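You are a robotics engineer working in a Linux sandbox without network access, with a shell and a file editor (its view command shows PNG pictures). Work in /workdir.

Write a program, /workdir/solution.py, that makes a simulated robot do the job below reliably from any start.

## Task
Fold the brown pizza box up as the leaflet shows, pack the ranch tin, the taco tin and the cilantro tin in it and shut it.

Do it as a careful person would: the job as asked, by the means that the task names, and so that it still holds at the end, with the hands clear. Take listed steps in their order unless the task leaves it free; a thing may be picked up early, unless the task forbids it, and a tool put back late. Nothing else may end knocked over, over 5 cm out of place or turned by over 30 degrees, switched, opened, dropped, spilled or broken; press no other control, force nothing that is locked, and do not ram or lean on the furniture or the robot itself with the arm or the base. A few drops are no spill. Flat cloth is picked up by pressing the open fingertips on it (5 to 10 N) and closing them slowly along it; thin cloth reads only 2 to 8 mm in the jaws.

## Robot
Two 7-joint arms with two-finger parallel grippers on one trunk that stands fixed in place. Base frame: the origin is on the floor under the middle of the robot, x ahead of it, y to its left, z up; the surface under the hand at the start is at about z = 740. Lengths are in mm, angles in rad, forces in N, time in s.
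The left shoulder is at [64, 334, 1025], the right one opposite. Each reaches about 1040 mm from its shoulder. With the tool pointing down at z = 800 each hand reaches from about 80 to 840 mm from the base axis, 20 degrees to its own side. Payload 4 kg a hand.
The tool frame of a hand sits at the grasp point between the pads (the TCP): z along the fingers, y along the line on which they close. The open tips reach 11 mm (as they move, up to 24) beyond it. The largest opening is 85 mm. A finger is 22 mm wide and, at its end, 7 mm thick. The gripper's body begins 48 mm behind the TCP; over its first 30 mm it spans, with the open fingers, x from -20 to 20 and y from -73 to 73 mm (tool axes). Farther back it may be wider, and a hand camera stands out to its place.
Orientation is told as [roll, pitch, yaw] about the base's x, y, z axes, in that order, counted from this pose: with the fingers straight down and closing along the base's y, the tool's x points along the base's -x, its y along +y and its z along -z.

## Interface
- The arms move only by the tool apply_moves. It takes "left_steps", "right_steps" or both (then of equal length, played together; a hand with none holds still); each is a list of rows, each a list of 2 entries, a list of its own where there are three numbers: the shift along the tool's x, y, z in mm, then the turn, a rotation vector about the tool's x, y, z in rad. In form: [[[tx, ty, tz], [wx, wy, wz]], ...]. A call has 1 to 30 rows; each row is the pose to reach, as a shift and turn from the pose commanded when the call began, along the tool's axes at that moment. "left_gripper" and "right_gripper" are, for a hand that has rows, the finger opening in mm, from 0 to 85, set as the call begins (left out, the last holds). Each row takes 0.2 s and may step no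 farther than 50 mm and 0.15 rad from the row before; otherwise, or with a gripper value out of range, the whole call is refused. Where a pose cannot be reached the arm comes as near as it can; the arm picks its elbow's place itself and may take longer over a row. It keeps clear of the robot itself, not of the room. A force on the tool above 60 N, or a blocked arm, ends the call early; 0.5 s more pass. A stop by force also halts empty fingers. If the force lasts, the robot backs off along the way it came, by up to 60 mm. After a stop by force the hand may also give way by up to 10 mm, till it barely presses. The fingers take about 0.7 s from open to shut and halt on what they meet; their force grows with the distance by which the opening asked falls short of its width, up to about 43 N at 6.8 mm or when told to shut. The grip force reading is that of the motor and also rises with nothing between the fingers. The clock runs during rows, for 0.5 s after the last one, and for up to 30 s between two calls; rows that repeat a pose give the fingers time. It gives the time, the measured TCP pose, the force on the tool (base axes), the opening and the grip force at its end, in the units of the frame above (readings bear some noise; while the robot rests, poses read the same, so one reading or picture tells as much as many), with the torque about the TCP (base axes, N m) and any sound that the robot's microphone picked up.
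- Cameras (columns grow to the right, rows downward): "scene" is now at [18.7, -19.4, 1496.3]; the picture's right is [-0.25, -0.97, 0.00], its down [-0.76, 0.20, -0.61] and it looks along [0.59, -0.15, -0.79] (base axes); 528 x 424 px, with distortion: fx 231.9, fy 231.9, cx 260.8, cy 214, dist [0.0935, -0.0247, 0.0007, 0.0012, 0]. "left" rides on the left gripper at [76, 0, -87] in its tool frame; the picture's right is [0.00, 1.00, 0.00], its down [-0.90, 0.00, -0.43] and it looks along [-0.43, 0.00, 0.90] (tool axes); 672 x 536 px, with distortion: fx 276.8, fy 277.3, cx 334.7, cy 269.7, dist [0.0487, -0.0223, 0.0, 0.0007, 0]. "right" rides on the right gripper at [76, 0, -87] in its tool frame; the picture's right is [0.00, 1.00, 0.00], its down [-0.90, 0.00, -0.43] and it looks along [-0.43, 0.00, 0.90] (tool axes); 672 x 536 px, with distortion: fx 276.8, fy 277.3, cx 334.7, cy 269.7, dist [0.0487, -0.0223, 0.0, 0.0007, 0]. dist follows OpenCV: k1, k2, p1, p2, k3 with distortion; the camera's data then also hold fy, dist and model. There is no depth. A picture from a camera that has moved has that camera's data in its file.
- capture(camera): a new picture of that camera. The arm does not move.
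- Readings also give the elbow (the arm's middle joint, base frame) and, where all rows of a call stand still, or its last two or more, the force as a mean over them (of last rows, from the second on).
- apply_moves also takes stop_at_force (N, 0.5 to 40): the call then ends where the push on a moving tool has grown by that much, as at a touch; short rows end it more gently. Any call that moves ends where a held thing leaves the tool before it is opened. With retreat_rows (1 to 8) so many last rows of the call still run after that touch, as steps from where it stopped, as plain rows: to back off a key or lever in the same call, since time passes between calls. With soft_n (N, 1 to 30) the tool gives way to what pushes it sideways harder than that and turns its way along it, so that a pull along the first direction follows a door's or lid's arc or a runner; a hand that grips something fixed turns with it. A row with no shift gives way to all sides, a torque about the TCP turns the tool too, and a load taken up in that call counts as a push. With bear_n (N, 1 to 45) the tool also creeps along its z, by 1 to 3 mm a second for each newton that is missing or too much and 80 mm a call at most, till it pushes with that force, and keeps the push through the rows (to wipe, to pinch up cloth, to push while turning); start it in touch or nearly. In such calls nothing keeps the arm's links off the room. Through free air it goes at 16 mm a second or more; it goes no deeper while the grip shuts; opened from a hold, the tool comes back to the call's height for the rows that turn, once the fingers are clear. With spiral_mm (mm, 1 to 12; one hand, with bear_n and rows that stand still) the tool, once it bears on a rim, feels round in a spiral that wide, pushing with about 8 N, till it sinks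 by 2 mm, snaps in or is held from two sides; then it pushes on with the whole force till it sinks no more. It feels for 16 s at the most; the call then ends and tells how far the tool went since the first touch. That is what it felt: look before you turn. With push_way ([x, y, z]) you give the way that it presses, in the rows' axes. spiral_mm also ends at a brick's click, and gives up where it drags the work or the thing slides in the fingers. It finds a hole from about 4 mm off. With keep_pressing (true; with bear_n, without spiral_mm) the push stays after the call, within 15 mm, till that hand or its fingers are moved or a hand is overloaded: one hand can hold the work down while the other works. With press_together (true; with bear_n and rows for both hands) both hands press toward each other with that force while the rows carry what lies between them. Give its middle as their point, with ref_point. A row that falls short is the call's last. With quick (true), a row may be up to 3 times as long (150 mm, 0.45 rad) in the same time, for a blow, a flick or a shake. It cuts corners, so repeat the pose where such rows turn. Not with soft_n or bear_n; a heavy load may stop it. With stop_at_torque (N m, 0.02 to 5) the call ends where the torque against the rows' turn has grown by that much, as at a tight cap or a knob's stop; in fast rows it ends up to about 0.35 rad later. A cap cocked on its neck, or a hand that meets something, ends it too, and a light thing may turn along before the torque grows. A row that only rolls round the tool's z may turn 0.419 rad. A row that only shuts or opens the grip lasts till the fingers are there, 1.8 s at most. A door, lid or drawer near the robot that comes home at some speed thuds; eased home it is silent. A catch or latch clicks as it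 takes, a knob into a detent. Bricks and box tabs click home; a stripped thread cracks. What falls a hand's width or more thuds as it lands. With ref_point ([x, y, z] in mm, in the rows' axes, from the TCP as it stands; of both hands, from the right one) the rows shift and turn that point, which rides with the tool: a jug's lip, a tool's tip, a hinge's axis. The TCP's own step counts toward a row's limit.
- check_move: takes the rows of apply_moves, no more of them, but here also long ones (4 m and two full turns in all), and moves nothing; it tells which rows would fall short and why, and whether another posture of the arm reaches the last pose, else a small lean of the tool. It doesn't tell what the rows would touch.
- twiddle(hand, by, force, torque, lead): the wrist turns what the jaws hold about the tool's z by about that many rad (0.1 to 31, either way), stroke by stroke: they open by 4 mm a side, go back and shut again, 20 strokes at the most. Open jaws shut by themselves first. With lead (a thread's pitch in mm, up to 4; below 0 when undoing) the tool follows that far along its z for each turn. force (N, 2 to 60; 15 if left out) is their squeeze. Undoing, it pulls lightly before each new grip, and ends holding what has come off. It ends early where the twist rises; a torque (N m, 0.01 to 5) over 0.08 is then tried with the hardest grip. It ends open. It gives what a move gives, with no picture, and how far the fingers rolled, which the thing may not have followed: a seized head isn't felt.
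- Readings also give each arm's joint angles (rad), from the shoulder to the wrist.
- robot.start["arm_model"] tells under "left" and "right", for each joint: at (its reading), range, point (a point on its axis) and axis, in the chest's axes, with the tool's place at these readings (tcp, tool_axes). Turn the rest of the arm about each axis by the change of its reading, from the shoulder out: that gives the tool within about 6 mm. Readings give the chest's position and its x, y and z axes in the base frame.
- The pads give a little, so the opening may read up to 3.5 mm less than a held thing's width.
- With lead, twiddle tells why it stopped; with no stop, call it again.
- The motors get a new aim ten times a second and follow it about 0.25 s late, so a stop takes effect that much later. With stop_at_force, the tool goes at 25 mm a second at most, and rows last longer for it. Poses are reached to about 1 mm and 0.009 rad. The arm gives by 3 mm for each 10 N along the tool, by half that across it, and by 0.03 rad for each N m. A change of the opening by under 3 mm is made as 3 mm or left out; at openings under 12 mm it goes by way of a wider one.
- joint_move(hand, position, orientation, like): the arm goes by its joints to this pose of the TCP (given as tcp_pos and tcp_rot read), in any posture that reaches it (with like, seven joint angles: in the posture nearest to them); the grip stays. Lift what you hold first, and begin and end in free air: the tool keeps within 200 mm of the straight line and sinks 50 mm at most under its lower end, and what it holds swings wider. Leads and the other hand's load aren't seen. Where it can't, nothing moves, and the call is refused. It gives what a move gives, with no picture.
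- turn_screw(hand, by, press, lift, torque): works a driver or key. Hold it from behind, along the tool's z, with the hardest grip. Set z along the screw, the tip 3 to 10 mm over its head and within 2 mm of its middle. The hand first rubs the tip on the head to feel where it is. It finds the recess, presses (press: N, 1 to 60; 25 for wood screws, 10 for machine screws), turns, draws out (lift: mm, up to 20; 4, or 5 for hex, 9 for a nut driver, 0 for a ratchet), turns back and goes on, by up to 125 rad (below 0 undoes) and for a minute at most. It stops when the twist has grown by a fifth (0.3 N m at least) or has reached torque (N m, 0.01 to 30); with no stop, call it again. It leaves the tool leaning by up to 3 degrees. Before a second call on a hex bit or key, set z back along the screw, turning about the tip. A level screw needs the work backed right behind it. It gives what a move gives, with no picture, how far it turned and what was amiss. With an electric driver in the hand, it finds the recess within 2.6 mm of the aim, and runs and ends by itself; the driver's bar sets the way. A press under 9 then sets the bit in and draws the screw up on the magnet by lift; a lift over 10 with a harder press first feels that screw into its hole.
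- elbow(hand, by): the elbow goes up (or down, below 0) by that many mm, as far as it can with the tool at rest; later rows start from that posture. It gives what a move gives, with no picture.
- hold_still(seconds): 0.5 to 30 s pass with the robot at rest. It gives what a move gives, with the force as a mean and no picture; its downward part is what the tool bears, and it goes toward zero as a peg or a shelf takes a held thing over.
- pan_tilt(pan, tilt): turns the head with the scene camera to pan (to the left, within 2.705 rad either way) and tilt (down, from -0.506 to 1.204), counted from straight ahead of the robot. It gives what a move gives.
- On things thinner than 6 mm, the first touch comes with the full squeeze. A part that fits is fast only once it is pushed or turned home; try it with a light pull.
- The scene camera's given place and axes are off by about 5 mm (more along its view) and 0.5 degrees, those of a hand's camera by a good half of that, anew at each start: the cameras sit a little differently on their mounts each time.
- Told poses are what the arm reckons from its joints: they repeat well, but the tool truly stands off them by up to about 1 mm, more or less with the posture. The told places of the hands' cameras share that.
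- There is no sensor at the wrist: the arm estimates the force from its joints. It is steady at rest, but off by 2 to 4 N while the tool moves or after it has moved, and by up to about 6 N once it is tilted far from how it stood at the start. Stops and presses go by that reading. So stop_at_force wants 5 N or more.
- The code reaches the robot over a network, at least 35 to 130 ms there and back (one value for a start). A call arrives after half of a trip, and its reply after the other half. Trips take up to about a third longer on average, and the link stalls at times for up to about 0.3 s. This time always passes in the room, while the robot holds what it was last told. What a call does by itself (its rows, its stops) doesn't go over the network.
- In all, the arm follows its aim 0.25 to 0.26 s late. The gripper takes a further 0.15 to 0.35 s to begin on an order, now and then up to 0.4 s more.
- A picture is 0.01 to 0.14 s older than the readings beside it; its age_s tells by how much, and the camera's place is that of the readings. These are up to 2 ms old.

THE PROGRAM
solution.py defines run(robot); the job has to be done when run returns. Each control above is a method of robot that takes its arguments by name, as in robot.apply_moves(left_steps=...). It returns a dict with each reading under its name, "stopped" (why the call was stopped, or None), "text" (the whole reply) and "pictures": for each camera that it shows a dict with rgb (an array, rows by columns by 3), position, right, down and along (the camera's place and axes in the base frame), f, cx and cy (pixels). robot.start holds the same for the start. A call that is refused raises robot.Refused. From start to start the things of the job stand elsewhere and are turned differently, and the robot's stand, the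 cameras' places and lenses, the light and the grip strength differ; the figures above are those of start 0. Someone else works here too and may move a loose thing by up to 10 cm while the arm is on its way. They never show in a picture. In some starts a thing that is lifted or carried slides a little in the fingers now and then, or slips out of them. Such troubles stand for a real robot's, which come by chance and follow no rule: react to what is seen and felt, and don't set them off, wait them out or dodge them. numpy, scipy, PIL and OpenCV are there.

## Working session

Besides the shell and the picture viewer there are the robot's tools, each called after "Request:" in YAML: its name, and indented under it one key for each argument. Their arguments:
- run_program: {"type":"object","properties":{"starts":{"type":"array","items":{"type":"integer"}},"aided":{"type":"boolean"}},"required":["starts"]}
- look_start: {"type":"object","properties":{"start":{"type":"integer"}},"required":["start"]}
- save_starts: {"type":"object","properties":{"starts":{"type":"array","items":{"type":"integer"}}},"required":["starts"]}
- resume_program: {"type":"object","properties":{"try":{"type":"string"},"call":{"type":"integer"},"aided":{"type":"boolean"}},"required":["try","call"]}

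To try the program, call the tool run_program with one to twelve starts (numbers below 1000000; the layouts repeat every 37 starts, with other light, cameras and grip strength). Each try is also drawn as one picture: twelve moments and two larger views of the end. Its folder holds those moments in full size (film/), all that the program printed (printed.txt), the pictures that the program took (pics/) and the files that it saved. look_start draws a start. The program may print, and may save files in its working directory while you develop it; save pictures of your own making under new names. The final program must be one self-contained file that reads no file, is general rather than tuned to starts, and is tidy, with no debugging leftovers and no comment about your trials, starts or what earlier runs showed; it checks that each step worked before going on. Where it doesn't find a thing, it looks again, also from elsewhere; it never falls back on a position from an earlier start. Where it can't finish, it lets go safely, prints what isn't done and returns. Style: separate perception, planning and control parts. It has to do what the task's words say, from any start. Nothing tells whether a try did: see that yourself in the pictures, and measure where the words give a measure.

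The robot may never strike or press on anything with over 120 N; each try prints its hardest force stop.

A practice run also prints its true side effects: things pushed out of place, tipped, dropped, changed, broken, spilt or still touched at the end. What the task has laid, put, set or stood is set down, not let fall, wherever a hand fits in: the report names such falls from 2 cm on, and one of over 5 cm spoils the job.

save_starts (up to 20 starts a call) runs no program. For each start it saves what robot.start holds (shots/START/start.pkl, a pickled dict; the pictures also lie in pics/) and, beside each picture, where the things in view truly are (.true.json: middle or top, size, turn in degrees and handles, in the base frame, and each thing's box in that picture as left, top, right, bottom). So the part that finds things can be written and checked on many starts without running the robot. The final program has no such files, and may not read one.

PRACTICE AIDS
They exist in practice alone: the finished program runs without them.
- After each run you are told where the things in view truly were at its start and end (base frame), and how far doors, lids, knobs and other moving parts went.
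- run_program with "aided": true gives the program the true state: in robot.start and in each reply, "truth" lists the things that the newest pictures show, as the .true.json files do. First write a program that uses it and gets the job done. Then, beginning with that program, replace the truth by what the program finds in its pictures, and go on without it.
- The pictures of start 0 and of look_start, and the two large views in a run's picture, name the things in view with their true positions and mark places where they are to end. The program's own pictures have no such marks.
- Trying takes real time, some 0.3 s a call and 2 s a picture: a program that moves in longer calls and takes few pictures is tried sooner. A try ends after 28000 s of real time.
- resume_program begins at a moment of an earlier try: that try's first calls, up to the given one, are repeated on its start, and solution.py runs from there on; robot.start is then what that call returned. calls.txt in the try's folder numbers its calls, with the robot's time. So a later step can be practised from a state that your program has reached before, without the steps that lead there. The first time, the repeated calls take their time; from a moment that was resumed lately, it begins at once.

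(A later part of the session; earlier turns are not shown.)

View /workdir/runs/085_start446/film.png

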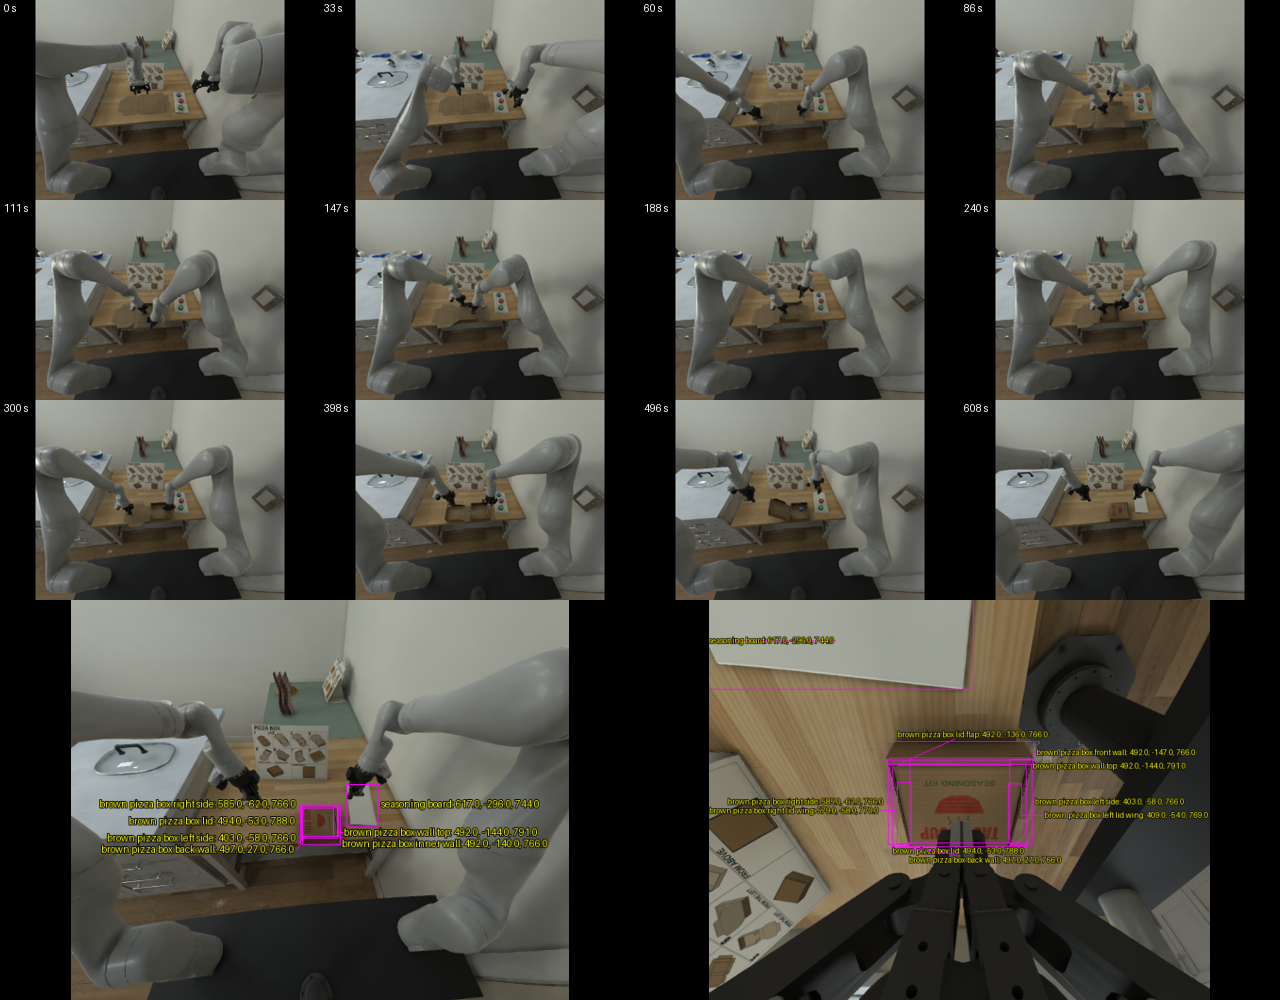

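```bash
cd /workdir; ls runs/085_start446 runs/085_start446/pics | head -80; cat runs/085_start446/printed.txt; cat runs/085_start446/calls.txt | sed -n 195,250p | cut -c1-200
```

```text
runs/085_start446:
calls.txt
film
film.png
pics
printed.txt
solution.py

runs/085_start446/pics:
000_left.json
000_left.png
000_right.json
000_right.png
000_scene.json
000_scene.png
009_left.json
009_left.png
011_left.json
011_left.png
015_left.json
015_left.png
019_right.json
019_right.png
021_right.json
021_right.png
025_right.json
025_right.png
031_right.json
031_right.png
039_right.json
039_right.png
048_right.json
048_right.png
050_right.json
050_right.png
074_right.json
074_right.png
092_right.json
092_right.png
097_left.json
097_left.png
111_left.json
111_left.png
114_right.json
114_right.png
131_right.json
131_right.png
163_right.json
163_right.png
168_right.json
168_right.png
183_left.json
183_left.png
190_left.json
190_left.png
231_left.json
231_left.png
233_right.json
233_right.png
247_left.json
247_left.png
253_right.json
253_right.png
255_right.json
255_right.png
257_right.json
257_right.png
267_right.json
267_right.png
269_right.json
269_right.png
271_right.json
271_right.png
279_right.json
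279_right.png
287_right.json
287_right.png
291_right.json
291_right.png
293_right.json
Trouble with packing the ranch tin: the ranch tin is not safe in the fingers.
The box is folded, packed and shut.
195 393.5 s apply_moves
196 393.6 s capture
197 397.5 s apply_moves
198 398.9 s apply_moves
199 400.7 s apply_moves
200 401.6 s apply_moves
201 403.8 s apply_moves
202 405.4 s apply_moves
203 406.8 s apply_moves
204 408.1 s apply_moves
205 413.5 s apply_moves
206 416.6 s apply_moves
207 418.5 s apply_moves
208 418.6 s capture
209 420.1 s apply_moves
210 422.3 s apply_moves
211 423.3 s apply_moves
212 425.1 s apply_moves
213 431.6 s joint_move
214 431.7 s capture
215 433.3 s apply_moves
216 433.4 s capture
217 435.9 s apply_moves
218 435.9 s capture
219 436.8 s apply_moves
220 438.7 s apply_moves
221 440.9 s apply_moves
222 442.1 s apply_moves
223 443.6 s apply_moves
224 444.8 s apply_moves
225 446.8 s apply_moves
226 449.9 s joint_move
227 450.0 s capture
228 453.0 s apply_moves
229 453.0 s capture
230 455.5 s apply_moves
231 455.6 s capture
232 456.5 s apply_moves
233 458.2 s apply_moves
234 460.4 s apply_moves
235 461.4 s apply_moves
236 463.8 s apply_moves
237 465.3 s apply_moves
238 465.4 s capture
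239 467.0 s apply_moves
240 469.6 s apply_moves
241 471.3 s apply_moves
242 472.7 s apply_moves
243 479.3 s apply_moves
244 482.3 s apply_moves
245 483.9 s elbow
246 484.0 s capture
247 486.2 s apply_moves
248 495.7 s joint_move
249 495.7 s capture
250 497.2 s apply_moves
```

Request:
run_program:
  starts: [2001,2002,2003,2004,2005,2006,2007,2008,2009,2010,2011,2012]

```text
start 2001: the program ran to its end; ended at 595 s after 313 calls; force stops 0; side effects: none; picture: runs/086_start2001/film.png
truly, at the start (base frame, mm): brown pizza box middle [611.0, -45.0, 741.0], turned -25.0 degrees; ranch tin middle [542.0, -434.0, 758.0], turned -104.0 degrees; brown pizza box inside top [612.0, -44.0, 743.0], turned -25.0 degrees; taco tin middle [633.0, -432.0, 758.0], turned -97.0 degrees; cilantro tin middle [719.0, -462.0, 758.0], turned -90.0 degrees; seasoning board middle [632.0, -440.0, 744.0], turned -99.0 degrees; brown pizza box left back ear middle [552.0, 104.0, 741.0], turned to 0.0 degrees (shut 90.0, open 0.0); brown pizza box left side middle [506.0, 4.0, 741.0], turned to 0.0 degrees (shut 90.0, open 0.0); brown pizza box back wall middle [658.0, 56.0, 741.0], turned to -0.0 degrees (shut 90.0, open 0.0); brown pizza box inner wall middle [541.0, -196.0, 741.0], turned to 0.0 degrees (shut 90.0, open 0.0); brown pizza box left lid wing middle [608.0, 199.0, 741.0], turned to 0.0 degrees (shut 90.0, open 0.0); brown pizza box wall top middle [552.0, -171.0, 741.0], turned to -0.0 degrees (shut 90.0, open 0.0); brown pizza box left front ear middle [458.0, -98.0, 741.0], turned to -0.0 degrees (shut 90.0, open 0.0); brown pizza box lid middle [703.0, 152.0, 741.0], turned to 0.0 degrees (shut 90.0, open 0.0); brown pizza box front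 wall middle [564.0, -146.0, 741.0], turned to -0.0 degrees (shut 90.0, open 0.0); brown pizza box right back ear middle [763.0, 6.0, 741.0], turned to 0.0 degrees (shut 90.0, open 0.0)
truly, at the end (base frame, mm): brown pizza box middle [534.0, -76.0, 741.0], turned -2.0 degrees; brown pizza box wall top middle [531.0, -160.0, 791.0], turned to 89.1 degrees (shut 90.0, open 0.0); brown pizza box front wall middle [531.0, -163.0, 766.0], turned to 89.4 degrees (shut 90.0, open 0.0); brown pizza box inner wall middle [531.0, -156.0, 766.0], turned to 90.1 degrees (shut 90.0, open 0.0); brown pizza box lid flap middle [531.0, -151.0, 767.0], turned to 86.5 degrees (shut 90.0, open 0.0); brown pizza box lid middle [535.0, -69.0, 789.0], turned to 93.3 degrees (shut 90.0, open 0.0); brown pizza box right lid wing middle [619.0, -75.0, 770.0], turned to 97.0 degrees (shut 90.0, open 0.0); brown pizza box left lid wing middle [449.0, -69.0, 770.0], turned to 95.9 degrees (shut 90.0, open 0.0); brown pizza box right side middle [625.0, -80.0, 766.0], turned to 91.4 degrees (shut 90.0, open 0.0); brown pizza box left side middle [443.0, -73.0, 766.0], turned to 89.4 degrees (shut 90.0, open 0.0); brown pizza box back wall middle [538.0, 11.0, 766.0], turned to 87.9 degrees (shut 90.0, open 0.0); brown pizza box left back ear middle [473.0, 9.0, 766.0], turned to 91.9 degrees (shut 90.0, open 0.0); brown pizza box right back ear middle [601.0, 3.0, 765.0], turned to 94.1 degrees (shut 90.0, open 0.0); seasoning board middle [632.0, -440.0, 744.0], turned -99.0 degrees
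truly, parts that move: brown pizza box left back ear turns from 90 (shut) to 0 (open) degrees: 0 at the start, -56.5 to 171.5 on the way, 91.9 at the end; brown pizza box left side turns from 90 (shut) to 0 (open) degrees: 0 at the start, 0 to 154.1 on the way, 89.4 at the end; brown pizza box back wall turns from 90 (shut) to 0 (open) degrees: -0 at the start, -0.3 to 90.7 on the way, 87.9 at the end; brown pizza box inner wall turns from 90 (shut) to 0 (open) degrees: 0 at the start, -1.1 to 109.8 on the way, 90.1 at the end; brown pizza box left lid wing turns from 90 (shut) to 0 (open) degrees: 0 at the start, 0 to 165.3 on the way, 95.9 at the end; brown pizza box wall top turns from 90 (shut) to 0 (open) degrees: -0 at the start, -0 to 98.2 on the way, 89.1 at the end; brown pizza box left front ear turns from 90 (shut) to 0 (open) degrees: -0 at the start, -56.5 to 170.8 on the way, 89.6 at the end; brown pizza box lid turns from 90 (shut) to 0 (open) degrees: 0 at the start, -1.2 to 93.3 on the way, 93.3 at the end
The box is folded, packed and shut.

start 2002: the program ran to its end; ended at 608 s after 325 calls; force stops 0; side effects: none; picture: runs/086_start2002/film.png
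truly, at the start (base frame, mm): brown pizza box middle [603.0, -28.0, 741.0], turned -17.0 degrees; ranch tin middle [706.0, -305.0, 758.0], turned 115.0 degrees; brown pizza box inside top [603.0, -26.0, 743.0], turned -17.0 degrees; taco tin middle [636.0, -364.0, 758.0], turned 122.0 degrees; cilantro tin middle [550.0, -395.0, 758.0], turned 129.0 degrees; brown pizza box left side middle [491.0, 6.0, 741.0], turned to 0.0 degrees (shut 90.0, open 0.0); brown pizza box left back ear middle [523.0, 112.0, 741.0], turned to 0.0 degrees (shut 90.0, open 0.0); brown pizza box left front ear middle [459.0, -102.0, 741.0], turned to -0.0 degrees (shut 90.0, open 0.0); brown pizza box back wall middle [635.0, 79.0, 741.0], turned to -0.0 degrees (shut 90.0, open 0.0); brown pizza box front wall middle [570.0, -134.0, 741.0], turned to -0.0 degrees (shut 90.0, open 0.0); brown pizza box left lid wing middle [565.0, 214.0, 741.0], turned to 0.0 degrees (shut 90.0, open 0.0); brown pizza box wall top middle [562.0, -161.0, 741.0], turned to -0.0 degrees (shut 90.0, open 0.0); brown pizza box inner wall middle [554.0, -187.0, 741.0], turned to 0.0 degrees (shut 90.0, open 0.0); brown pizza box lid middle [665.0, 180.0, 741.0], turned to 0.0 degrees (shut 90.0, open 0.0); brown pizza box right side middle [714.0, -61.0, 741.0], turned to 0.0 degrees (shut 90.0, open 0.0); brown pizza box right back ear middle [746.0, 45.0, 741.0], turned to 0.0 degrees (shut 90.0, open 0.0)
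truly, at the end (base frame, mm): brown pizza box middle [496.0, -78.0, 741.0], turned 0.0 degrees; brown pizza box wall top middle [497.0, -161.0, 791.0], turned to 90.4 degrees (shut 90.0, open 0.0); brown pizza box front wall middle [497.0, -165.0, 766.0], turned to 89.4 degrees (shut 90.0, open 0.0); brown pizza box inner wall middle [497.0, -158.0, 766.0], turned to 88.8 degrees (shut 90.0, open 0.0); brown pizza box lid flap middle [497.0, -153.0, 764.0], turned to 86.0 degrees (shut 90.0, open 0.0); brown pizza box lid middle [496.0, -71.0, 788.0], turned to 93.9 degrees (shut 90.0, open 0.0); brown pizza box left lid wing middle [412.0, -74.0, 769.0], turned to 96.8 degrees (shut 90.0, open 0.0); brown pizza box right lid wing middle [582.0, -74.0, 769.0], turned to 95.8 degrees (shut 90.0, open 0.0); brown pizza box left side middle [405.0, -78.0, 766.0], turned to 91.0 degrees (shut 90.0, open 0.0); brown pizza box right side middle [587.0, -78.0, 766.0], turned to 91.4 degrees (shut 90.0, open 0.0); brown pizza box back wall middle [496.0, 9.0, 766.0], turned to 88.2 degrees (shut 90.0, open 0.0); brown pizza box left back ear middle [433.0, 2.0, 765.0], turned to 95.9 degrees (shut 90.0, open 0.0); brown pizza box right back ear middle [560.0, 2.0, 765.0], turned to 96.3 degrees (shut 90.0, open 0.0); seasoning board middle [632.0, -357.0, 744.0], turned 120.0 degrees; pizza box leaflet middle [888.0, 22.0, 873.0], turned -104.0 degrees
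truly, parts that move: brown pizza box left side turns from 90 (shut) to 0 (open) degrees: 0 at the start, 0 to 156.2 on the way, 91 at the end; brown pizza box left back ear turns from 90 (shut) to 0 (open) degrees: 0 at the start, -63.2 to 172 on the way, 95.9 at the end; brown pizza box left front ear turns from 90 (shut) to 0 (open) degrees: -0 at the start, -63.2 to 172 on the way, 89.6 at the end; brown pizza box back wall turns from 90 (shut) to 0 (open) degrees: -0 at the start, -0.2 to 90.7 on the way, 88.2 at the end; brown pizza box front wall turns from 90 (shut) to 0 (open) degrees: -0 at the start, -0 to 90.7 on the way, 89.4 at the end; brown pizza box left lid wing turns from 90 (shut) to 0 (open) degrees: 0 at the start, 0 to 166.8 on the way, 96.8 at the end; brown pizza box wall top turns from 90 (shut) to 0 (open) degrees: -0 at the start, -0 to 98.2 on the way, 90.4 at the end; brown pizza box inner wall turns from 90 (shut) to 0 (open) degrees: 0 at the start, -1.3 to 109.4 on the way, 88.8 at the end
The box is folded, packed and shut.

start 2003: the program ran to its end; ended at 581 s after 300 calls; force stops 0; side effects: none; picture: runs/086_start2003/film.png
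truly, at the start (base frame, mm): brown pizza box middle [653.0, -82.0, 741.0], turned 0.0 degrees; ranch tin middle [778.0, -385.0, 758.0], turned 121.0 degrees; brown pizza box inside top [653.0, -81.0, 743.0], turned 0.0 degrees; taco tin middle [715.0, -451.0, 758.0], turned 128.0 degrees; cilantro tin middle [633.0, -491.0, 758.0], turned 135.0 degrees; brown pizza box left back ear middle [537.0, 28.0, 741.0], turned to 0.0 degrees (shut 90.0, open 0.0); brown pizza box left side middle [537.0, -83.0, 741.0], turned to 0.0 degrees (shut 90.0, open 0.0); brown pizza box left lid wing middle [546.0, 138.0, 741.0], turned to 0.0 degrees (shut 90.0, open 0.0); brown pizza box back wall middle [653.0, 29.0, 741.0], turned to -0.0 degrees (shut 90.0, open 0.0); brown pizza box left front ear middle [538.0, -195.0, 741.0], turned to -0.0 degrees (shut 90.0, open 0.0); brown pizza box lid middle [652.0, 135.0, 741.0], turned to 0.0 degrees (shut 90.0, open 0.0); seasoning board middle [710.0, -444.0, 744.0], turned 126.0 degrees; brown pizza box inner wall middle [654.0, -249.0, 741.0], turned to 0.0 degrees (shut 90.0, open 0.0); brown pizza box lid flap middle [652.0, 236.0, 741.0], turned to 0.0 degrees (shut 90.0, open 0.0)
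truly, at the end (base frame, mm): brown pizza box middle [579.0, -75.0, 741.0], turned 0.0 degrees; brown pizza box wall top middle [580.0, -158.0, 791.0], turned to 90.1 degrees (shut 90.0, open 0.0); brown pizza box front wall middle [580.0, -161.0, 766.0], turned to 89.4 degrees (shut 90.0, open 0.0); brown pizza box inner wall middle [580.0, -154.0, 766.0], turned to 89.1 degrees (shut 90.0, open 0.0); brown pizza box lid flap middle [580.0, -150.0, 764.0], turned to 85.2 degrees (shut 90.0, open 0.0); brown pizza box lid middle [579.0, -68.0, 787.0], turned to 94.5 degrees (shut 90.0, open 0.0); brown pizza box right lid wing middle [664.0, -70.0, 768.0], turned to 97.9 degrees (shut 90.0, open 0.0); brown pizza box left lid wing middle [495.0, -71.0, 768.0], turned to 96.8 degrees (shut 90.0, open 0.0); brown pizza box back wall middle [579.0, 13.0, 766.0], turned to 87.8 degrees (shut 90.0, open 0.0); brown pizza box right side middle [670.0, -74.0, 766.0], turned to 91.3 degrees (shut 90.0, open 0.0); brown pizza box left side middle [488.0, -75.0, 766.0], turned to 89.7 degrees (shut 90.0, open 0.0); brown pizza box left back ear middle [515.0, 7.0, 766.0], turned to 91.8 degrees (shut 90.0, open 0.0); brown pizza box right back ear middle [642.0, 8.0, 765.0], turned to 92.5 degrees (shut 90.0, open 0.0); seasoning board middle [710.0, -444.0, 744.0], turned 126.0 degrees
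truly, parts that move: brown pizza box left back ear turns from 90 (shut) to 0 (open) degrees: 0 at the start, -57.5 to 171.6 on the way, 91.8 at the end; brown pizza box left side turns from 90 (shut) to 0 (open) degrees: 0 at the start, 0 to 154.5 on the way, 89.7 at the end; brown pizza box left lid wing turns from 90 (shut) to 0 (open) degrees: 0 at the start, 0 to 166.9 on the way, 96.8 at the end; brown pizza box back wall turns from 90 (shut) to 0 (open) degrees: -0 at the start, -0.2 to 90.7 on the way, 87.8 at the end; brown pizza box left front ear turns from 90 (shut) to 0 (open) degrees: -0 at the start, -57.6 to 171.3 on the way, 89.6 at the end; brown pizza box lid turns from 90 (shut) to 0 (open) degrees: 0 at the start, -1.3 to 94.5 on the way, 94.5 at the end; brown pizza box inner wall turns from 90 (shut) to 0 (open) degrees: 0 at the start, 0 to 110 on the way, 89.1 at the end; brown pizza box lid flap turns from 90 (shut) to 0 (open) degrees: 0 at the start, 0 to 112.3 on the way, 85.2 at the end
The box is folded, packed and shut.

start 2004: the program ran to its end; ended at 620 s after 317 calls; force stops 0; side effects: none; picture: runs/086_start2004/film.png
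truly, at the start (base frame, mm): brown pizza box middle [507.0, 13.0, 741.0], turned -15.0 degrees; ranch tin middle [537.0, -311.0, 758.0], turned -101.0 degrees; brown pizza box inside top [508.0, 15.0, 743.0], turned -15.0 degrees; taco tin middle [628.0, -305.0, 758.0], turned -94.0 degrees; cilantro tin middle [716.0, -331.0, 758.0], turned -87.0 degrees; seasoning board middle [627.0, -313.0, 744.0], turned -96.0 degrees; brown pizza box inner wall middle [465.0, -148.0, 741.0], turned to -0.0 degrees (shut 90.0, open 0.0); brown pizza box back wall middle [536.0, 121.0, 741.0], turned to -0.0 degrees (shut 90.0, open 0.0); brown pizza box wall top middle [472.0, -121.0, 741.0], turned to -0.0 degrees (shut 90.0, open 0.0); brown pizza box right front ear middle [591.0, -125.0, 741.0], turned to -0.0 degrees (shut 90.0, open 0.0); brown pizza box right back ear middle [648.0, 90.0, 741.0], turned to 0.0 degrees (shut 90.0, open 0.0); brown pizza box right side middle [620.0, -17.0, 741.0], turned to 0.0 degrees (shut 90.0, open 0.0); brown pizza box left back ear middle [424.0, 150.0, 741.0], turned to 0.0 degrees (shut 90.0, open 0.0); brown pizza box front wall middle [479.0, -94.0, 741.0], turned to -0.0 degrees (shut 90.0, open 0.0); brown pizza box left side middle [395.0, 43.0, 741.0], turned to 0.0 degrees (shut 90.0, open 0.0); brown pizza box lid middle [563.0, 223.0, 741.0], turned to 0.0 degrees (shut 90.0, open 0.0)
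truly, at the end (base frame, mm): brown pizza box middle [499.0, -74.0, 741.0], turned 0.0 degrees; brown pizza box wall top middle [499.0, -158.0, 791.0], turned to 88.8 degrees (shut 90.0, open 0.0); brown pizza box front wall middle [499.0, -161.0, 766.0], turned to 89.4 degrees (shut 90.0, open 0.0); brown pizza box inner wall middle [499.0, -154.0, 767.0], turned to 90.3 degrees (shut 90.0, open 0.0); brown pizza box lid flap middle [499.0, -150.0, 764.0], turned to 85.8 degrees (shut 90.0, open 0.0); brown pizza box lid middle [499.0, -68.0, 787.0], turned to 94.0 degrees (shut 90.0, open 0.0); brown pizza box right lid wing middle [584.0, -71.0, 768.0], turned to 96.0 degrees (shut 90.0, open 0.0); brown pizza box left lid wing middle [414.0, -70.0, 768.0], turned to 95.4 degrees (shut 90.0, open 0.0); brown pizza box right side middle [590.0, -75.0, 766.0], turned to 91.3 degrees (shut 90.0, open 0.0); brown pizza box left side middle [408.0, -74.0, 766.0], turned to 89.8 degrees (shut 90.0, open 0.0); brown pizza box back wall middle [500.0, 13.0, 766.0], turned to 88.3 degrees (shut 90.0, open 0.0); brown pizza box left back ear middle [435.0, 7.0, 766.0], turned to 95.6 degrees (shut 90.0, open 0.0); brown pizza box right back ear middle [563.0, 5.0, 765.0], turned to 96.5 degrees (shut 90.0, open 0.0); seasoning board middle [628.0, -313.0, 744.0], turned -96.0 degrees; pizza box leaflet middle [877.0, 37.0, 873.0], turned -84.0 degrees
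truly, parts that move: brown pizza box inner wall turns from 90 (shut) to 0 (open) degrees: -0 at the start, -1.5 to 109.6 on the way, 90.3 at the end; brown pizza box back wall turns from 90 (shut) to 0 (open) degrees: -0 at the start, -0.2 to 90.7 on the way, 88.3 at the end; brown pizza box wall top turns from 90 (shut) to 0 (open) degrees: -0 at the start, -0 to 97.7 on the way, 88.8 at the end; brown pizza box right front ear turns from 90 (shut) to 0 (open) degrees: -0 at the start, -68.7 to 171.5 on the way, 89.6 at the end; brown pizza box right back ear turns from 90 (shut) to 0 (open) degrees: 0 at the start, -68.7 to 172 on the way, 96.5 at the end; brown pizza box right side turns from 90 (shut) to 0 (open) degrees: 0 at the start, 0 to 158 on the way, 91.3 at the end; brown pizza box left back ear turns from 90 (shut) to 0 (open) degrees: 0 at the start, -59 to 172 on the way, 95.6 at the end; brown pizza box front wall turns from 90 (shut) to 0 (open) degrees: -0 at the start, -0 to 90.7 on the way, 89.4 at the end
Trouble with packing the cilantro tin: the cilantro tin is not safe in the fingers.
The box is folded, packed and shut.

start 2005: the program ran to its end; ended at 596 s after 306 calls; force stops 0; side effects: none; picture: runs/086_start2005/film.png
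truly, at the start (base frame, mm): brown pizza box middle [628.0, -59.0, 741.0], turned -14.0 degrees; ranch tin middle [768.0, -417.0, 758.0], turned 57.0 degrees; brown pizza box inside top [629.0, -57.0, 743.0], turned -14.0 degrees; taco tin middle [681.0, -388.0, 758.0], turned 64.0 degrees; cilantro tin middle [609.0, -331.0, 758.0], turned 71.0 degrees; brown pizza box left side middle [516.0, -30.0, 741.0], turned to 0.0 degrees (shut 90.0, open 0.0); brown pizza box left back ear middle [543.0, 77.0, 741.0], turned to 0.0 degrees (shut 90.0, open 0.0); brown pizza box left front ear middle [488.0, -139.0, 741.0], turned to -0.0 degrees (shut 90.0, open 0.0); brown pizza box back wall middle [656.0, 49.0, 741.0], turned to -0.0 degrees (shut 90.0, open 0.0); brown pizza box left lid wing middle [580.0, 181.0, 741.0], turned to 0.0 degrees (shut 90.0, open 0.0); brown pizza box front wall middle [601.0, -167.0, 741.0], turned to -0.0 degrees (shut 90.0, open 0.0); brown pizza box wall top middle [594.0, -194.0, 741.0], turned to -0.0 degrees (shut 90.0, open 0.0); brown pizza box lid middle [682.0, 152.0, 741.0], turned to 0.0 degrees (shut 90.0, open 0.0); seasoning board middle [684.0, -381.0, 744.0], turned 62.0 degrees; brown pizza box inner wall middle [587.0, -220.0, 741.0], turned to -0.0 degrees (shut 90.0, open 0.0); brown pizza box right side middle [741.0, -88.0, 741.0], turned to 0.0 degrees (shut 90.0, open 0.0)
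truly, at the end (base frame, mm): brown pizza box middle [491.0, -80.0, 741.0], turned 0.0 degrees; brown pizza box wall top middle [491.0, -163.0, 791.0], turned to 88.9 degrees (shut 90.0, open 0.0); brown pizza box front wall middle [491.0, -167.0, 766.0], turned to 89.4 degrees (shut 90.0, open 0.0); brown pizza box inner wall middle [491.0, -160.0, 767.0], turned to 90.3 degrees (shut 90.0, open 0.0); brown pizza box lid flap middle [491.0, -155.0, 765.0], turned to 86.2 degrees (shut 90.0, open 0.0); brown pizza box lid middle [491.0, -73.0, 788.0], turned to 93.7 degrees (shut 90.0, open 0.0); brown pizza box left lid wing middle [406.0, -76.0, 769.0], turned to 96.4 degrees (shut 90.0, open 0.0); brown pizza box right lid wing middle [576.0, -76.0, 769.0], turned to 95.6 degrees (shut 90.0, open 0.0); brown pizza box left side middle [399.0, -80.0, 766.0], turned to 89.7 degrees (shut 90.0, open 0.0); brown pizza box right side middle [582.0, -79.0, 766.0], turned to 91.3 degrees (shut 90.0, open 0.0); brown pizza box back wall middle [490.0, 8.0, 766.0], turned to 88.2 degrees (shut 90.0, open 0.0); brown pizza box left back ear middle [426.0, 1.0, 766.0], turned to 95.0 degrees (shut 90.0, open 0.0); brown pizza box right back ear middle [554.0, 1.0, 765.0], turned to 96.3 degrees (shut 90.0, open 0.0); seasoning board middle [684.0, -381.0, 744.0], turned 62.0 degrees
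truly, parts that move: brown pizza box left side turns from 90 (shut) to 0 (open) degrees: 0 at the start, 0 to 154.8 on the way, 89.7 at the end; brown pizza box left back ear turns from 90 (shut) to 0 (open) degrees: 0 at the start, -59.6 to 171.3 on the way, 95 at the end; brown pizza box left front ear turns from 90 (shut) to 0 (open) degrees: -0 at the start, -59.6 to 171.8 on the way, 89.6 at the end; brown pizza box back wall turns from 90 (shut) to 0 (open) degrees: -0 at the start, -0.2 to 90.7 on the way, 88.2 at the end; brown pizza box left lid wing turns from 90 (shut) to 0 (open) degrees: 0 at the start, 0 to 166.4 on the way, 96.4 at the end; brown pizza box front wall turns from 90 (shut) to 0 (open) degrees: -0 at the start, -0 to 90.7 on the way, 89.4 at the end; brown pizza box wall top turns from 90 (shut) to 0 (open) degrees: -0 at the start, -0 to 98.1 on the way, 88.9 at the end; brown pizza box lid turns from 90 (shut) to 0 (open) degrees: 0 at the start, -1.3 to 93.7 on the way, 93.7 at the end
The box is folded, packed and shut.

start 2006: the program ran to its end; ended at 500 s after 292 calls; force stops 0; side effects: none; picture: runs/086_start2006/film.png
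truly, at the start (base frame, mm): brown pizza box middle [417.0, -14.0, 741.0], turned 23.0 degrees; ranch tin middle [423.0, -323.0, 758.0], turned -124.0 degrees; brown pizza box inside top [416.0, -12.0, 743.0], turned 23.0 degrees; taco tin middle [510.0, -353.0, 758.0], turned -117.0 degrees; cilantro tin middle [581.0, -410.0, 758.0], turned -110.0 degrees; seasoning board middle [506.0, -360.0, 744.0], turned -119.0 degrees; brown pizza box back wall middle [374.0, 89.0, 741.0], turned to -0.0 degrees (shut 90.0, open 0.0); brown pizza box left side middle [310.0, -59.0, 741.0], turned to 0.0 degrees (shut 90.0, open 0.0); brown pizza box left back ear middle [267.0, 43.0, 741.0], turned to 0.0 degrees (shut 90.0, open 0.0); brown pizza box right side middle [524.0, 31.0, 741.0], turned to 0.0 degrees (shut 90.0, open 0.0); brown pizza box right back ear middle [481.0, 133.0, 741.0], turned to 0.0 degrees (shut 90.0, open 0.0); brown pizza box front wall middle [460.0, -116.0, 741.0], turned to -0.0 degrees (shut 90.0, open 0.0); brown pizza box lid middle [333.0, 186.0, 741.0], turned to 0.0 degrees (shut 90.0, open 0.0); brown pizza box left lid wing middle [234.0, 148.0, 741.0], turned to 0.0 degrees (shut 90.0, open 0.0); brown pizza box left front ear middle [354.0, -162.0, 741.0], turned to -0.0 degrees (shut 90.0, open 0.0); brown pizza box wall top middle [471.0, -142.0, 741.0], turned to -0.0 degrees (shut 90.0, open 0.0)
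truly, at the end (base frame, mm): brown pizza box middle [435.0, -2.0, 741.0], turned 3.0 degrees; ranch tin middle [423.0, -323.0, 758.0], turned -124.0 degrees; brown pizza box inside top [435.0, 0.0, 743.0], turned 3.0 degrees; taco tin middle [510.0, -353.0, 758.0], turned -117.0 degrees; cilantro tin middle [581.0, -410.0, 758.0], turned -110.0 degrees; brown pizza box inner wall middle [441.0, -109.0, 804.0], turned to 73.5 degrees (shut 90.0, open 0.0); brown pizza box wall top middle [442.0, -122.0, 782.0], turned to 3.3 degrees (shut 90.0, open 0.0); brown pizza box front wall middle [441.0, -104.0, 760.0], turned to 49.8 degrees (shut 90.0, open 0.0); brown pizza box left front ear middle [377.0, -86.0, 766.0], turned to 93.9 degrees (shut 90.0, open 0.0); brown pizza box right front ear middle [501.0, -79.0, 765.0], turned to 94.4 degrees (shut 90.0, open 0.0); brown pizza box right back ear middle [494.0, 82.0, 765.0], turned to 96.4 degrees (shut 90.0, open 0.0); brown pizza box left back ear middle [366.0, 75.0, 766.0], turned to 96.0 degrees (shut 90.0, open 0.0); brown pizza box right side middle [525.0, 4.0, 766.0], turned to 91.8 degrees (shut 90.0, open 0.0); brown pizza box left side middle [343.0, -7.0, 766.0], turned to 89.5 degrees (shut 90.0, open 0.0); brown pizza box back wall middle [429.0, 110.0, 742.0], turned to 0.1 degrees (shut 90.0, open 0.0); brown pizza box lid middle [423.0, 215.0, 742.0], turned to -0.1 degrees (shut 90.0, open 0.0)
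truly, parts that move: brown pizza box back wall turns from 90 (shut) to 0 (open) degrees: -0 at the start, -0.1 to 0.4 on the way, 0.1 at the end; brown pizza box left side turns from 90 (shut) to 0 (open) degrees: 0 at the start, 0 to 155 on the way, 89.5 at the end; brown pizza box left back ear turns from 90 (shut) to 0 (open) degrees: 0 at the start, -59 to 172 on the way, 96 at the end; brown pizza box right side turns from 90 (shut) to 0 (open) degrees: 0 at the start, 0 to 158.1 on the way, 91.8 at the end; brown pizza box right back ear turns from 90 (shut) to 0 (open) degrees: 0 at the start, -68.9 to 172 on the way, 96.4 at the end; brown pizza box front wall turns from 90 (shut) to 0 (open) degrees: -0 at the start, -0.1 to 90.4 on the way, 49.8 at the end; brown pizza box lid turns from 90 (shut) to 0 (open) degrees: 0 at the start, -0.4 to 0.1 on the way, -0.1 at the end; brown pizza box left lid wing turns from 90 (shut) to 0 (open) degrees: 0 at the start, 0 to 0.3 on the way, 0.2 at the end
Trouble with rolling the front wall: the front wall got away from the fingers.
Trouble with rolling the front wall: the inner wall does not go home.
Trouble with rolling the front wall: the inner wall does not go home.
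Trouble with rolling the front wall: the inner wall does not go home.
Not done: rolling the front wall, locking the front wall, raising the back wall, folding the wings and the flap, raising the lid, packing the ranch tin, packing the taco tin, packing the cilantro tin, checking the tins, shutting the lid.

start 2007: the program ran to its end; ended at 587 s after 311 calls; force stops 0; side effects: none; picture: runs/086_start2007/film.png
truly, at the start (base frame, mm): brown pizza box middle [455.0, 29.0, 741.0], turned 23.0 degrees; ranch tin middle [649.0, -370.0, 758.0], turned 59.0 degrees; brown pizza box inside top [454.0, 31.0, 743.0], turned 23.0 degrees; taco tin middle [561.0, -344.0, 758.0], turned 66.0 degrees; cilantro tin middle [487.0, -290.0, 758.0], turned 73.0 degrees; seasoning board middle [564.0, -337.0, 744.0], turned 64.0 degrees; brown pizza box back wall middle [411.0, 132.0, 741.0], turned to -0.0 degrees (shut 90.0, open 0.0); brown pizza box right side middle [562.0, 75.0, 741.0], turned to 0.0 degrees (shut 90.0, open 0.0); brown pizza box left side middle [348.0, -16.0, 741.0], turned to 0.0 degrees (shut 90.0, open 0.0); brown pizza box right back ear middle [518.0, 177.0, 741.0], turned to 0.0 degrees (shut 90.0, open 0.0); brown pizza box front wall middle [498.0, -73.0, 741.0], turned to -0.0 degrees (shut 90.0, open 0.0); brown pizza box left back ear middle [305.0, 86.0, 741.0], turned to 0.0 degrees (shut 90.0, open 0.0); brown pizza box wall top middle [509.0, -99.0, 741.0], turned to -0.0 degrees (shut 90.0, open 0.0); brown pizza box right front ear middle [606.0, -29.0, 741.0], turned to -0.0 degrees (shut 90.0, open 0.0); brown pizza box left front ear middle [392.0, -119.0, 741.0], turned to -0.0 degrees (shut 90.0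, open 0.0); brown pizza box lid middle [370.0, 229.0, 741.0], turned to -0.0 degrees (shut 90.0, open 0.0)
truly, at the end (base frame, mm): brown pizza box middle [500.0, -73.0, 741.0], turned 0.0 degrees; brown pizza box wall top middle [500.0, -157.0, 791.0], turned to 89.3 degrees (shut 90.0, open 0.0); brown pizza box front wall middle [500.0, -160.0, 766.0], turned to 89.4 degrees (shut 90.0, open 0.0); brown pizza box inner wall middle [500.0, -153.0, 766.0], turned to 89.9 degrees (shut 90.0, open 0.0); brown pizza box lid flap middle [500.0, -149.0, 765.0], turned to 86.1 degrees (shut 90.0, open 0.0); brown pizza box lid middle [500.0, -67.0, 788.0], turned to 93.7 degrees (shut 90.0, open 0.0); brown pizza box right lid wing middle [585.0, -69.0, 769.0], turned to 96.3 degrees (shut 90.0, open 0.0); brown pizza box left lid wing middle [415.0, -69.0, 769.0], turned to 95.5 degrees (shut 90.0, open 0.0); brown pizza box right side middle [591.0, -73.0, 766.0], turned to 91.3 degrees (shut 90.0, open 0.0); brown pizza box left side middle [408.0, -73.0, 766.0], turned to 89.7 degrees (shut 90.0, open 0.0); brown pizza box back wall middle [500.0, 14.0, 766.0], turned to 88.3 degrees (shut 90.0, open 0.0); brown pizza box left back ear middle [436.0, 7.0, 766.0], turned to 95.4 degrees (shut 90.0, open 0.0); brown pizza box right back ear middle [564.0, 7.0, 765.0], turned to 96.4 degrees (shut 90.0, open 0.0); seasoning board middle [564.0, -337.0, 744.0], turned 64.0 degrees; pizza box leaflet middle [849.0, 79.0, 873.0], turned -87.0 degrees
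truly, parts that move: brown pizza box back wall turns from 90 (shut) to 0 (open) degrees: -0 at the start, -0.2 to 90.7 on the way, 88.3 at the end; brown pizza box right side turns from 90 (shut) to 0 (open) degrees: 0 at the start, 0 to 158.1 on the way, 91.3 at the end; brown pizza box left side turns from 90 (shut) to 0 (open) degrees: 0 at the start, 0 to 154.3 on the way, 89.7 at the end; brown pizza box right back ear turns from 90 (shut) to 0 (open) degrees: 0 at the start, -68.4 to 172 on the way, 96.4 at the end; brown pizza box front wall turns from 90 (shut) to 0 (open) degrees: -0 at the start, -0 to 90.7 on the way, 89.4 at the end; brown pizza box left back ear turns from 90 (shut) to 0 (open) degrees: 0 at the start, -57.4 to 172 on the way, 95.4 at the end; brown pizza box wall top turns from 90 (shut) to 0 (open) degrees: -0 at the start, -0 to 98.5 on the way, 89.3 at the end; brown pizza box right front ear turns from 90 (shut) to 0 (open) degrees: -0 at the start, -68.5 to 171.9 on the way, 89.6 at the end
The box is folded, packed and shut.

start 2008: the program ran to its end; ended at 608 s after 300 calls; force stops 0; side effects: none; picture: runs/086_start2008/film.png
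truly, at the start (base frame, mm): brown pizza box middle [649.0, -64.0, 741.0], turned 16.0 degrees; ranch tin middle [628.0, -417.0, 758.0], turned -108.0 degrees; brown pizza box inside top [648.0, -62.0, 743.0], turned 16.0 degrees; taco tin middle [719.0, -422.0, 758.0], turned -101.0 degrees; cilantro tin middle [803.0, -458.0, 758.0], turned -94.0 degrees; brown pizza box left back ear middle [507.0, 11.0, 741.0], turned to 0.0 degrees (shut 90.0, open 0.0); brown pizza box back wall middle [619.0, 43.0, 741.0], turned to -0.0 degrees (shut 90.0, open 0.0); brown pizza box left side middle [537.0, -95.0, 741.0], turned to 0.0 degrees (shut 90.0, open 0.0); brown pizza box left lid wing middle [487.0, 120.0, 741.0], turned to 0.0 degrees (shut 90.0, open 0.0); brown pizza box left front ear middle [568.0, -204.0, 741.0], turned to -0.0 degrees (shut 90.0, open 0.0); brown pizza box lid middle [590.0, 145.0, 741.0], turned to 0.0 degrees (shut 90.0, open 0.0); seasoning board middle [717.0, -430.0, 744.0], turned -103.0 degrees; brown pizza box right back ear middle [731.0, 74.0, 741.0], turned to 0.0 degrees (shut 90.0, open 0.0); brown pizza box front wall middle [679.0, -171.0, 741.0], turned to -0.0 degrees (shut 90.0, open 0.0); brown pizza box right side middle [761.0, -33.0, 741.0], turned to 0.0 degrees (shut 90.0, open 0.0); brown pizza box inner wall middle [694.0, -225.0, 741.0], turned to -0.0 degrees (shut 90.0, open 0.0)
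truly, at the end (base frame, mm): brown pizza box middle [533.0, -76.0, 741.0], turned -1.0 degrees; taco tin middle [532.0, -37.0, 753.0], turned -43.0 degrees; brown pizza box wall top middle [532.0, -159.0, 791.0], turned to 89.3 degrees (shut 90.0, open 0.0); brown pizza box front wall middle [532.0, -162.0, 766.0], turned to 89.4 degrees (shut 90.0, open 0.0); brown pizza box inner wall middle [532.0, -155.0, 766.0], turned to 89.9 degrees (shut 90.0, open 0.0); brown pizza box lid flap middle [532.0, -151.0, 764.0], turned to 85.6 degrees (shut 90.0, open 0.0); brown pizza box lid middle [533.0, -69.0, 787.0], turned to 94.2 degrees (shut 90.0, open 0.0); brown pizza box left lid wing middle [448.0, -70.0, 768.0], turned to 97.1 degrees (shut 90.0, open 0.0); brown pizza box back wall middle [534.0, 12.0, 766.0], turned to 88.1 degrees (shut 90.0, open 0.0); brown pizza box right lid wing middle [618.0, -73.0, 768.0], turned to 95.8 degrees (shut 90.0, open 0.0); brown pizza box left side middle [442.0, -74.0, 766.0], turned to 90.1 degrees (shut 90.0, open 0.0); brown pizza box right side middle [624.0, -77.0, 766.0], turned to 91.3 degrees (shut 90.0, open 0.0); brown pizza box left back ear middle [470.0, 7.0, 766.0], turned to 94.2 degrees (shut 90.0, open 0.0); brown pizza box right back ear middle [598.0, 4.0, 765.0], turned to 95.1 degrees (shut 90.0, open 0.0); seasoning board middle [717.0, -430.0, 744.0], turned -103.0 degrees
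truly, parts that move: brown pizza box left back ear turns from 90 (shut) to 0 (open) degrees: 0 at the start, -59.2 to 171.9 on the way, 94.2 at the end; brown pizza box back wall turns from 90 (shut) to 0 (open) degrees: -0 at the start, -0.2 to 90.7 on the way, 88.1 at the end; brown pizza box left side turns from 90 (shut) to 0 (open) degrees: 0 at the start, 0 to 154.9 on the way, 90.1 at the end; brown pizza box left lid wing turns from 90 (shut) to 0 (open) degrees: 0 at the start, 0 to 167.1 on the way, 97.1 at the end; brown pizza box left front ear turns from 90 (shut) to 0 (open) degrees: -0 at the start, -59.3 to 169.3 on the way, 89.6 at the end; brown pizza box lid turns from 90 (shut) to 0 (open) degrees: 0 at the start, -0.9 to 94.2 on the way, 94.2 at the end; brown pizza box right back ear turns from 90 (shut) to 0 (open) degrees: 0 at the start, -68.2 to 172 on the way, 95.1 at the end; brown pizza box front wall turns from 90 (shut) to 0 (open) degrees: -0 at the start, -0 to 90.7 on the way, 89.4 at the end
The box is folded, packed and shut.

start 2009: the program ran to its end; ended at 586 s after 302 calls; force stops 0; side effects: none; picture: runs/086_start2009/film.png
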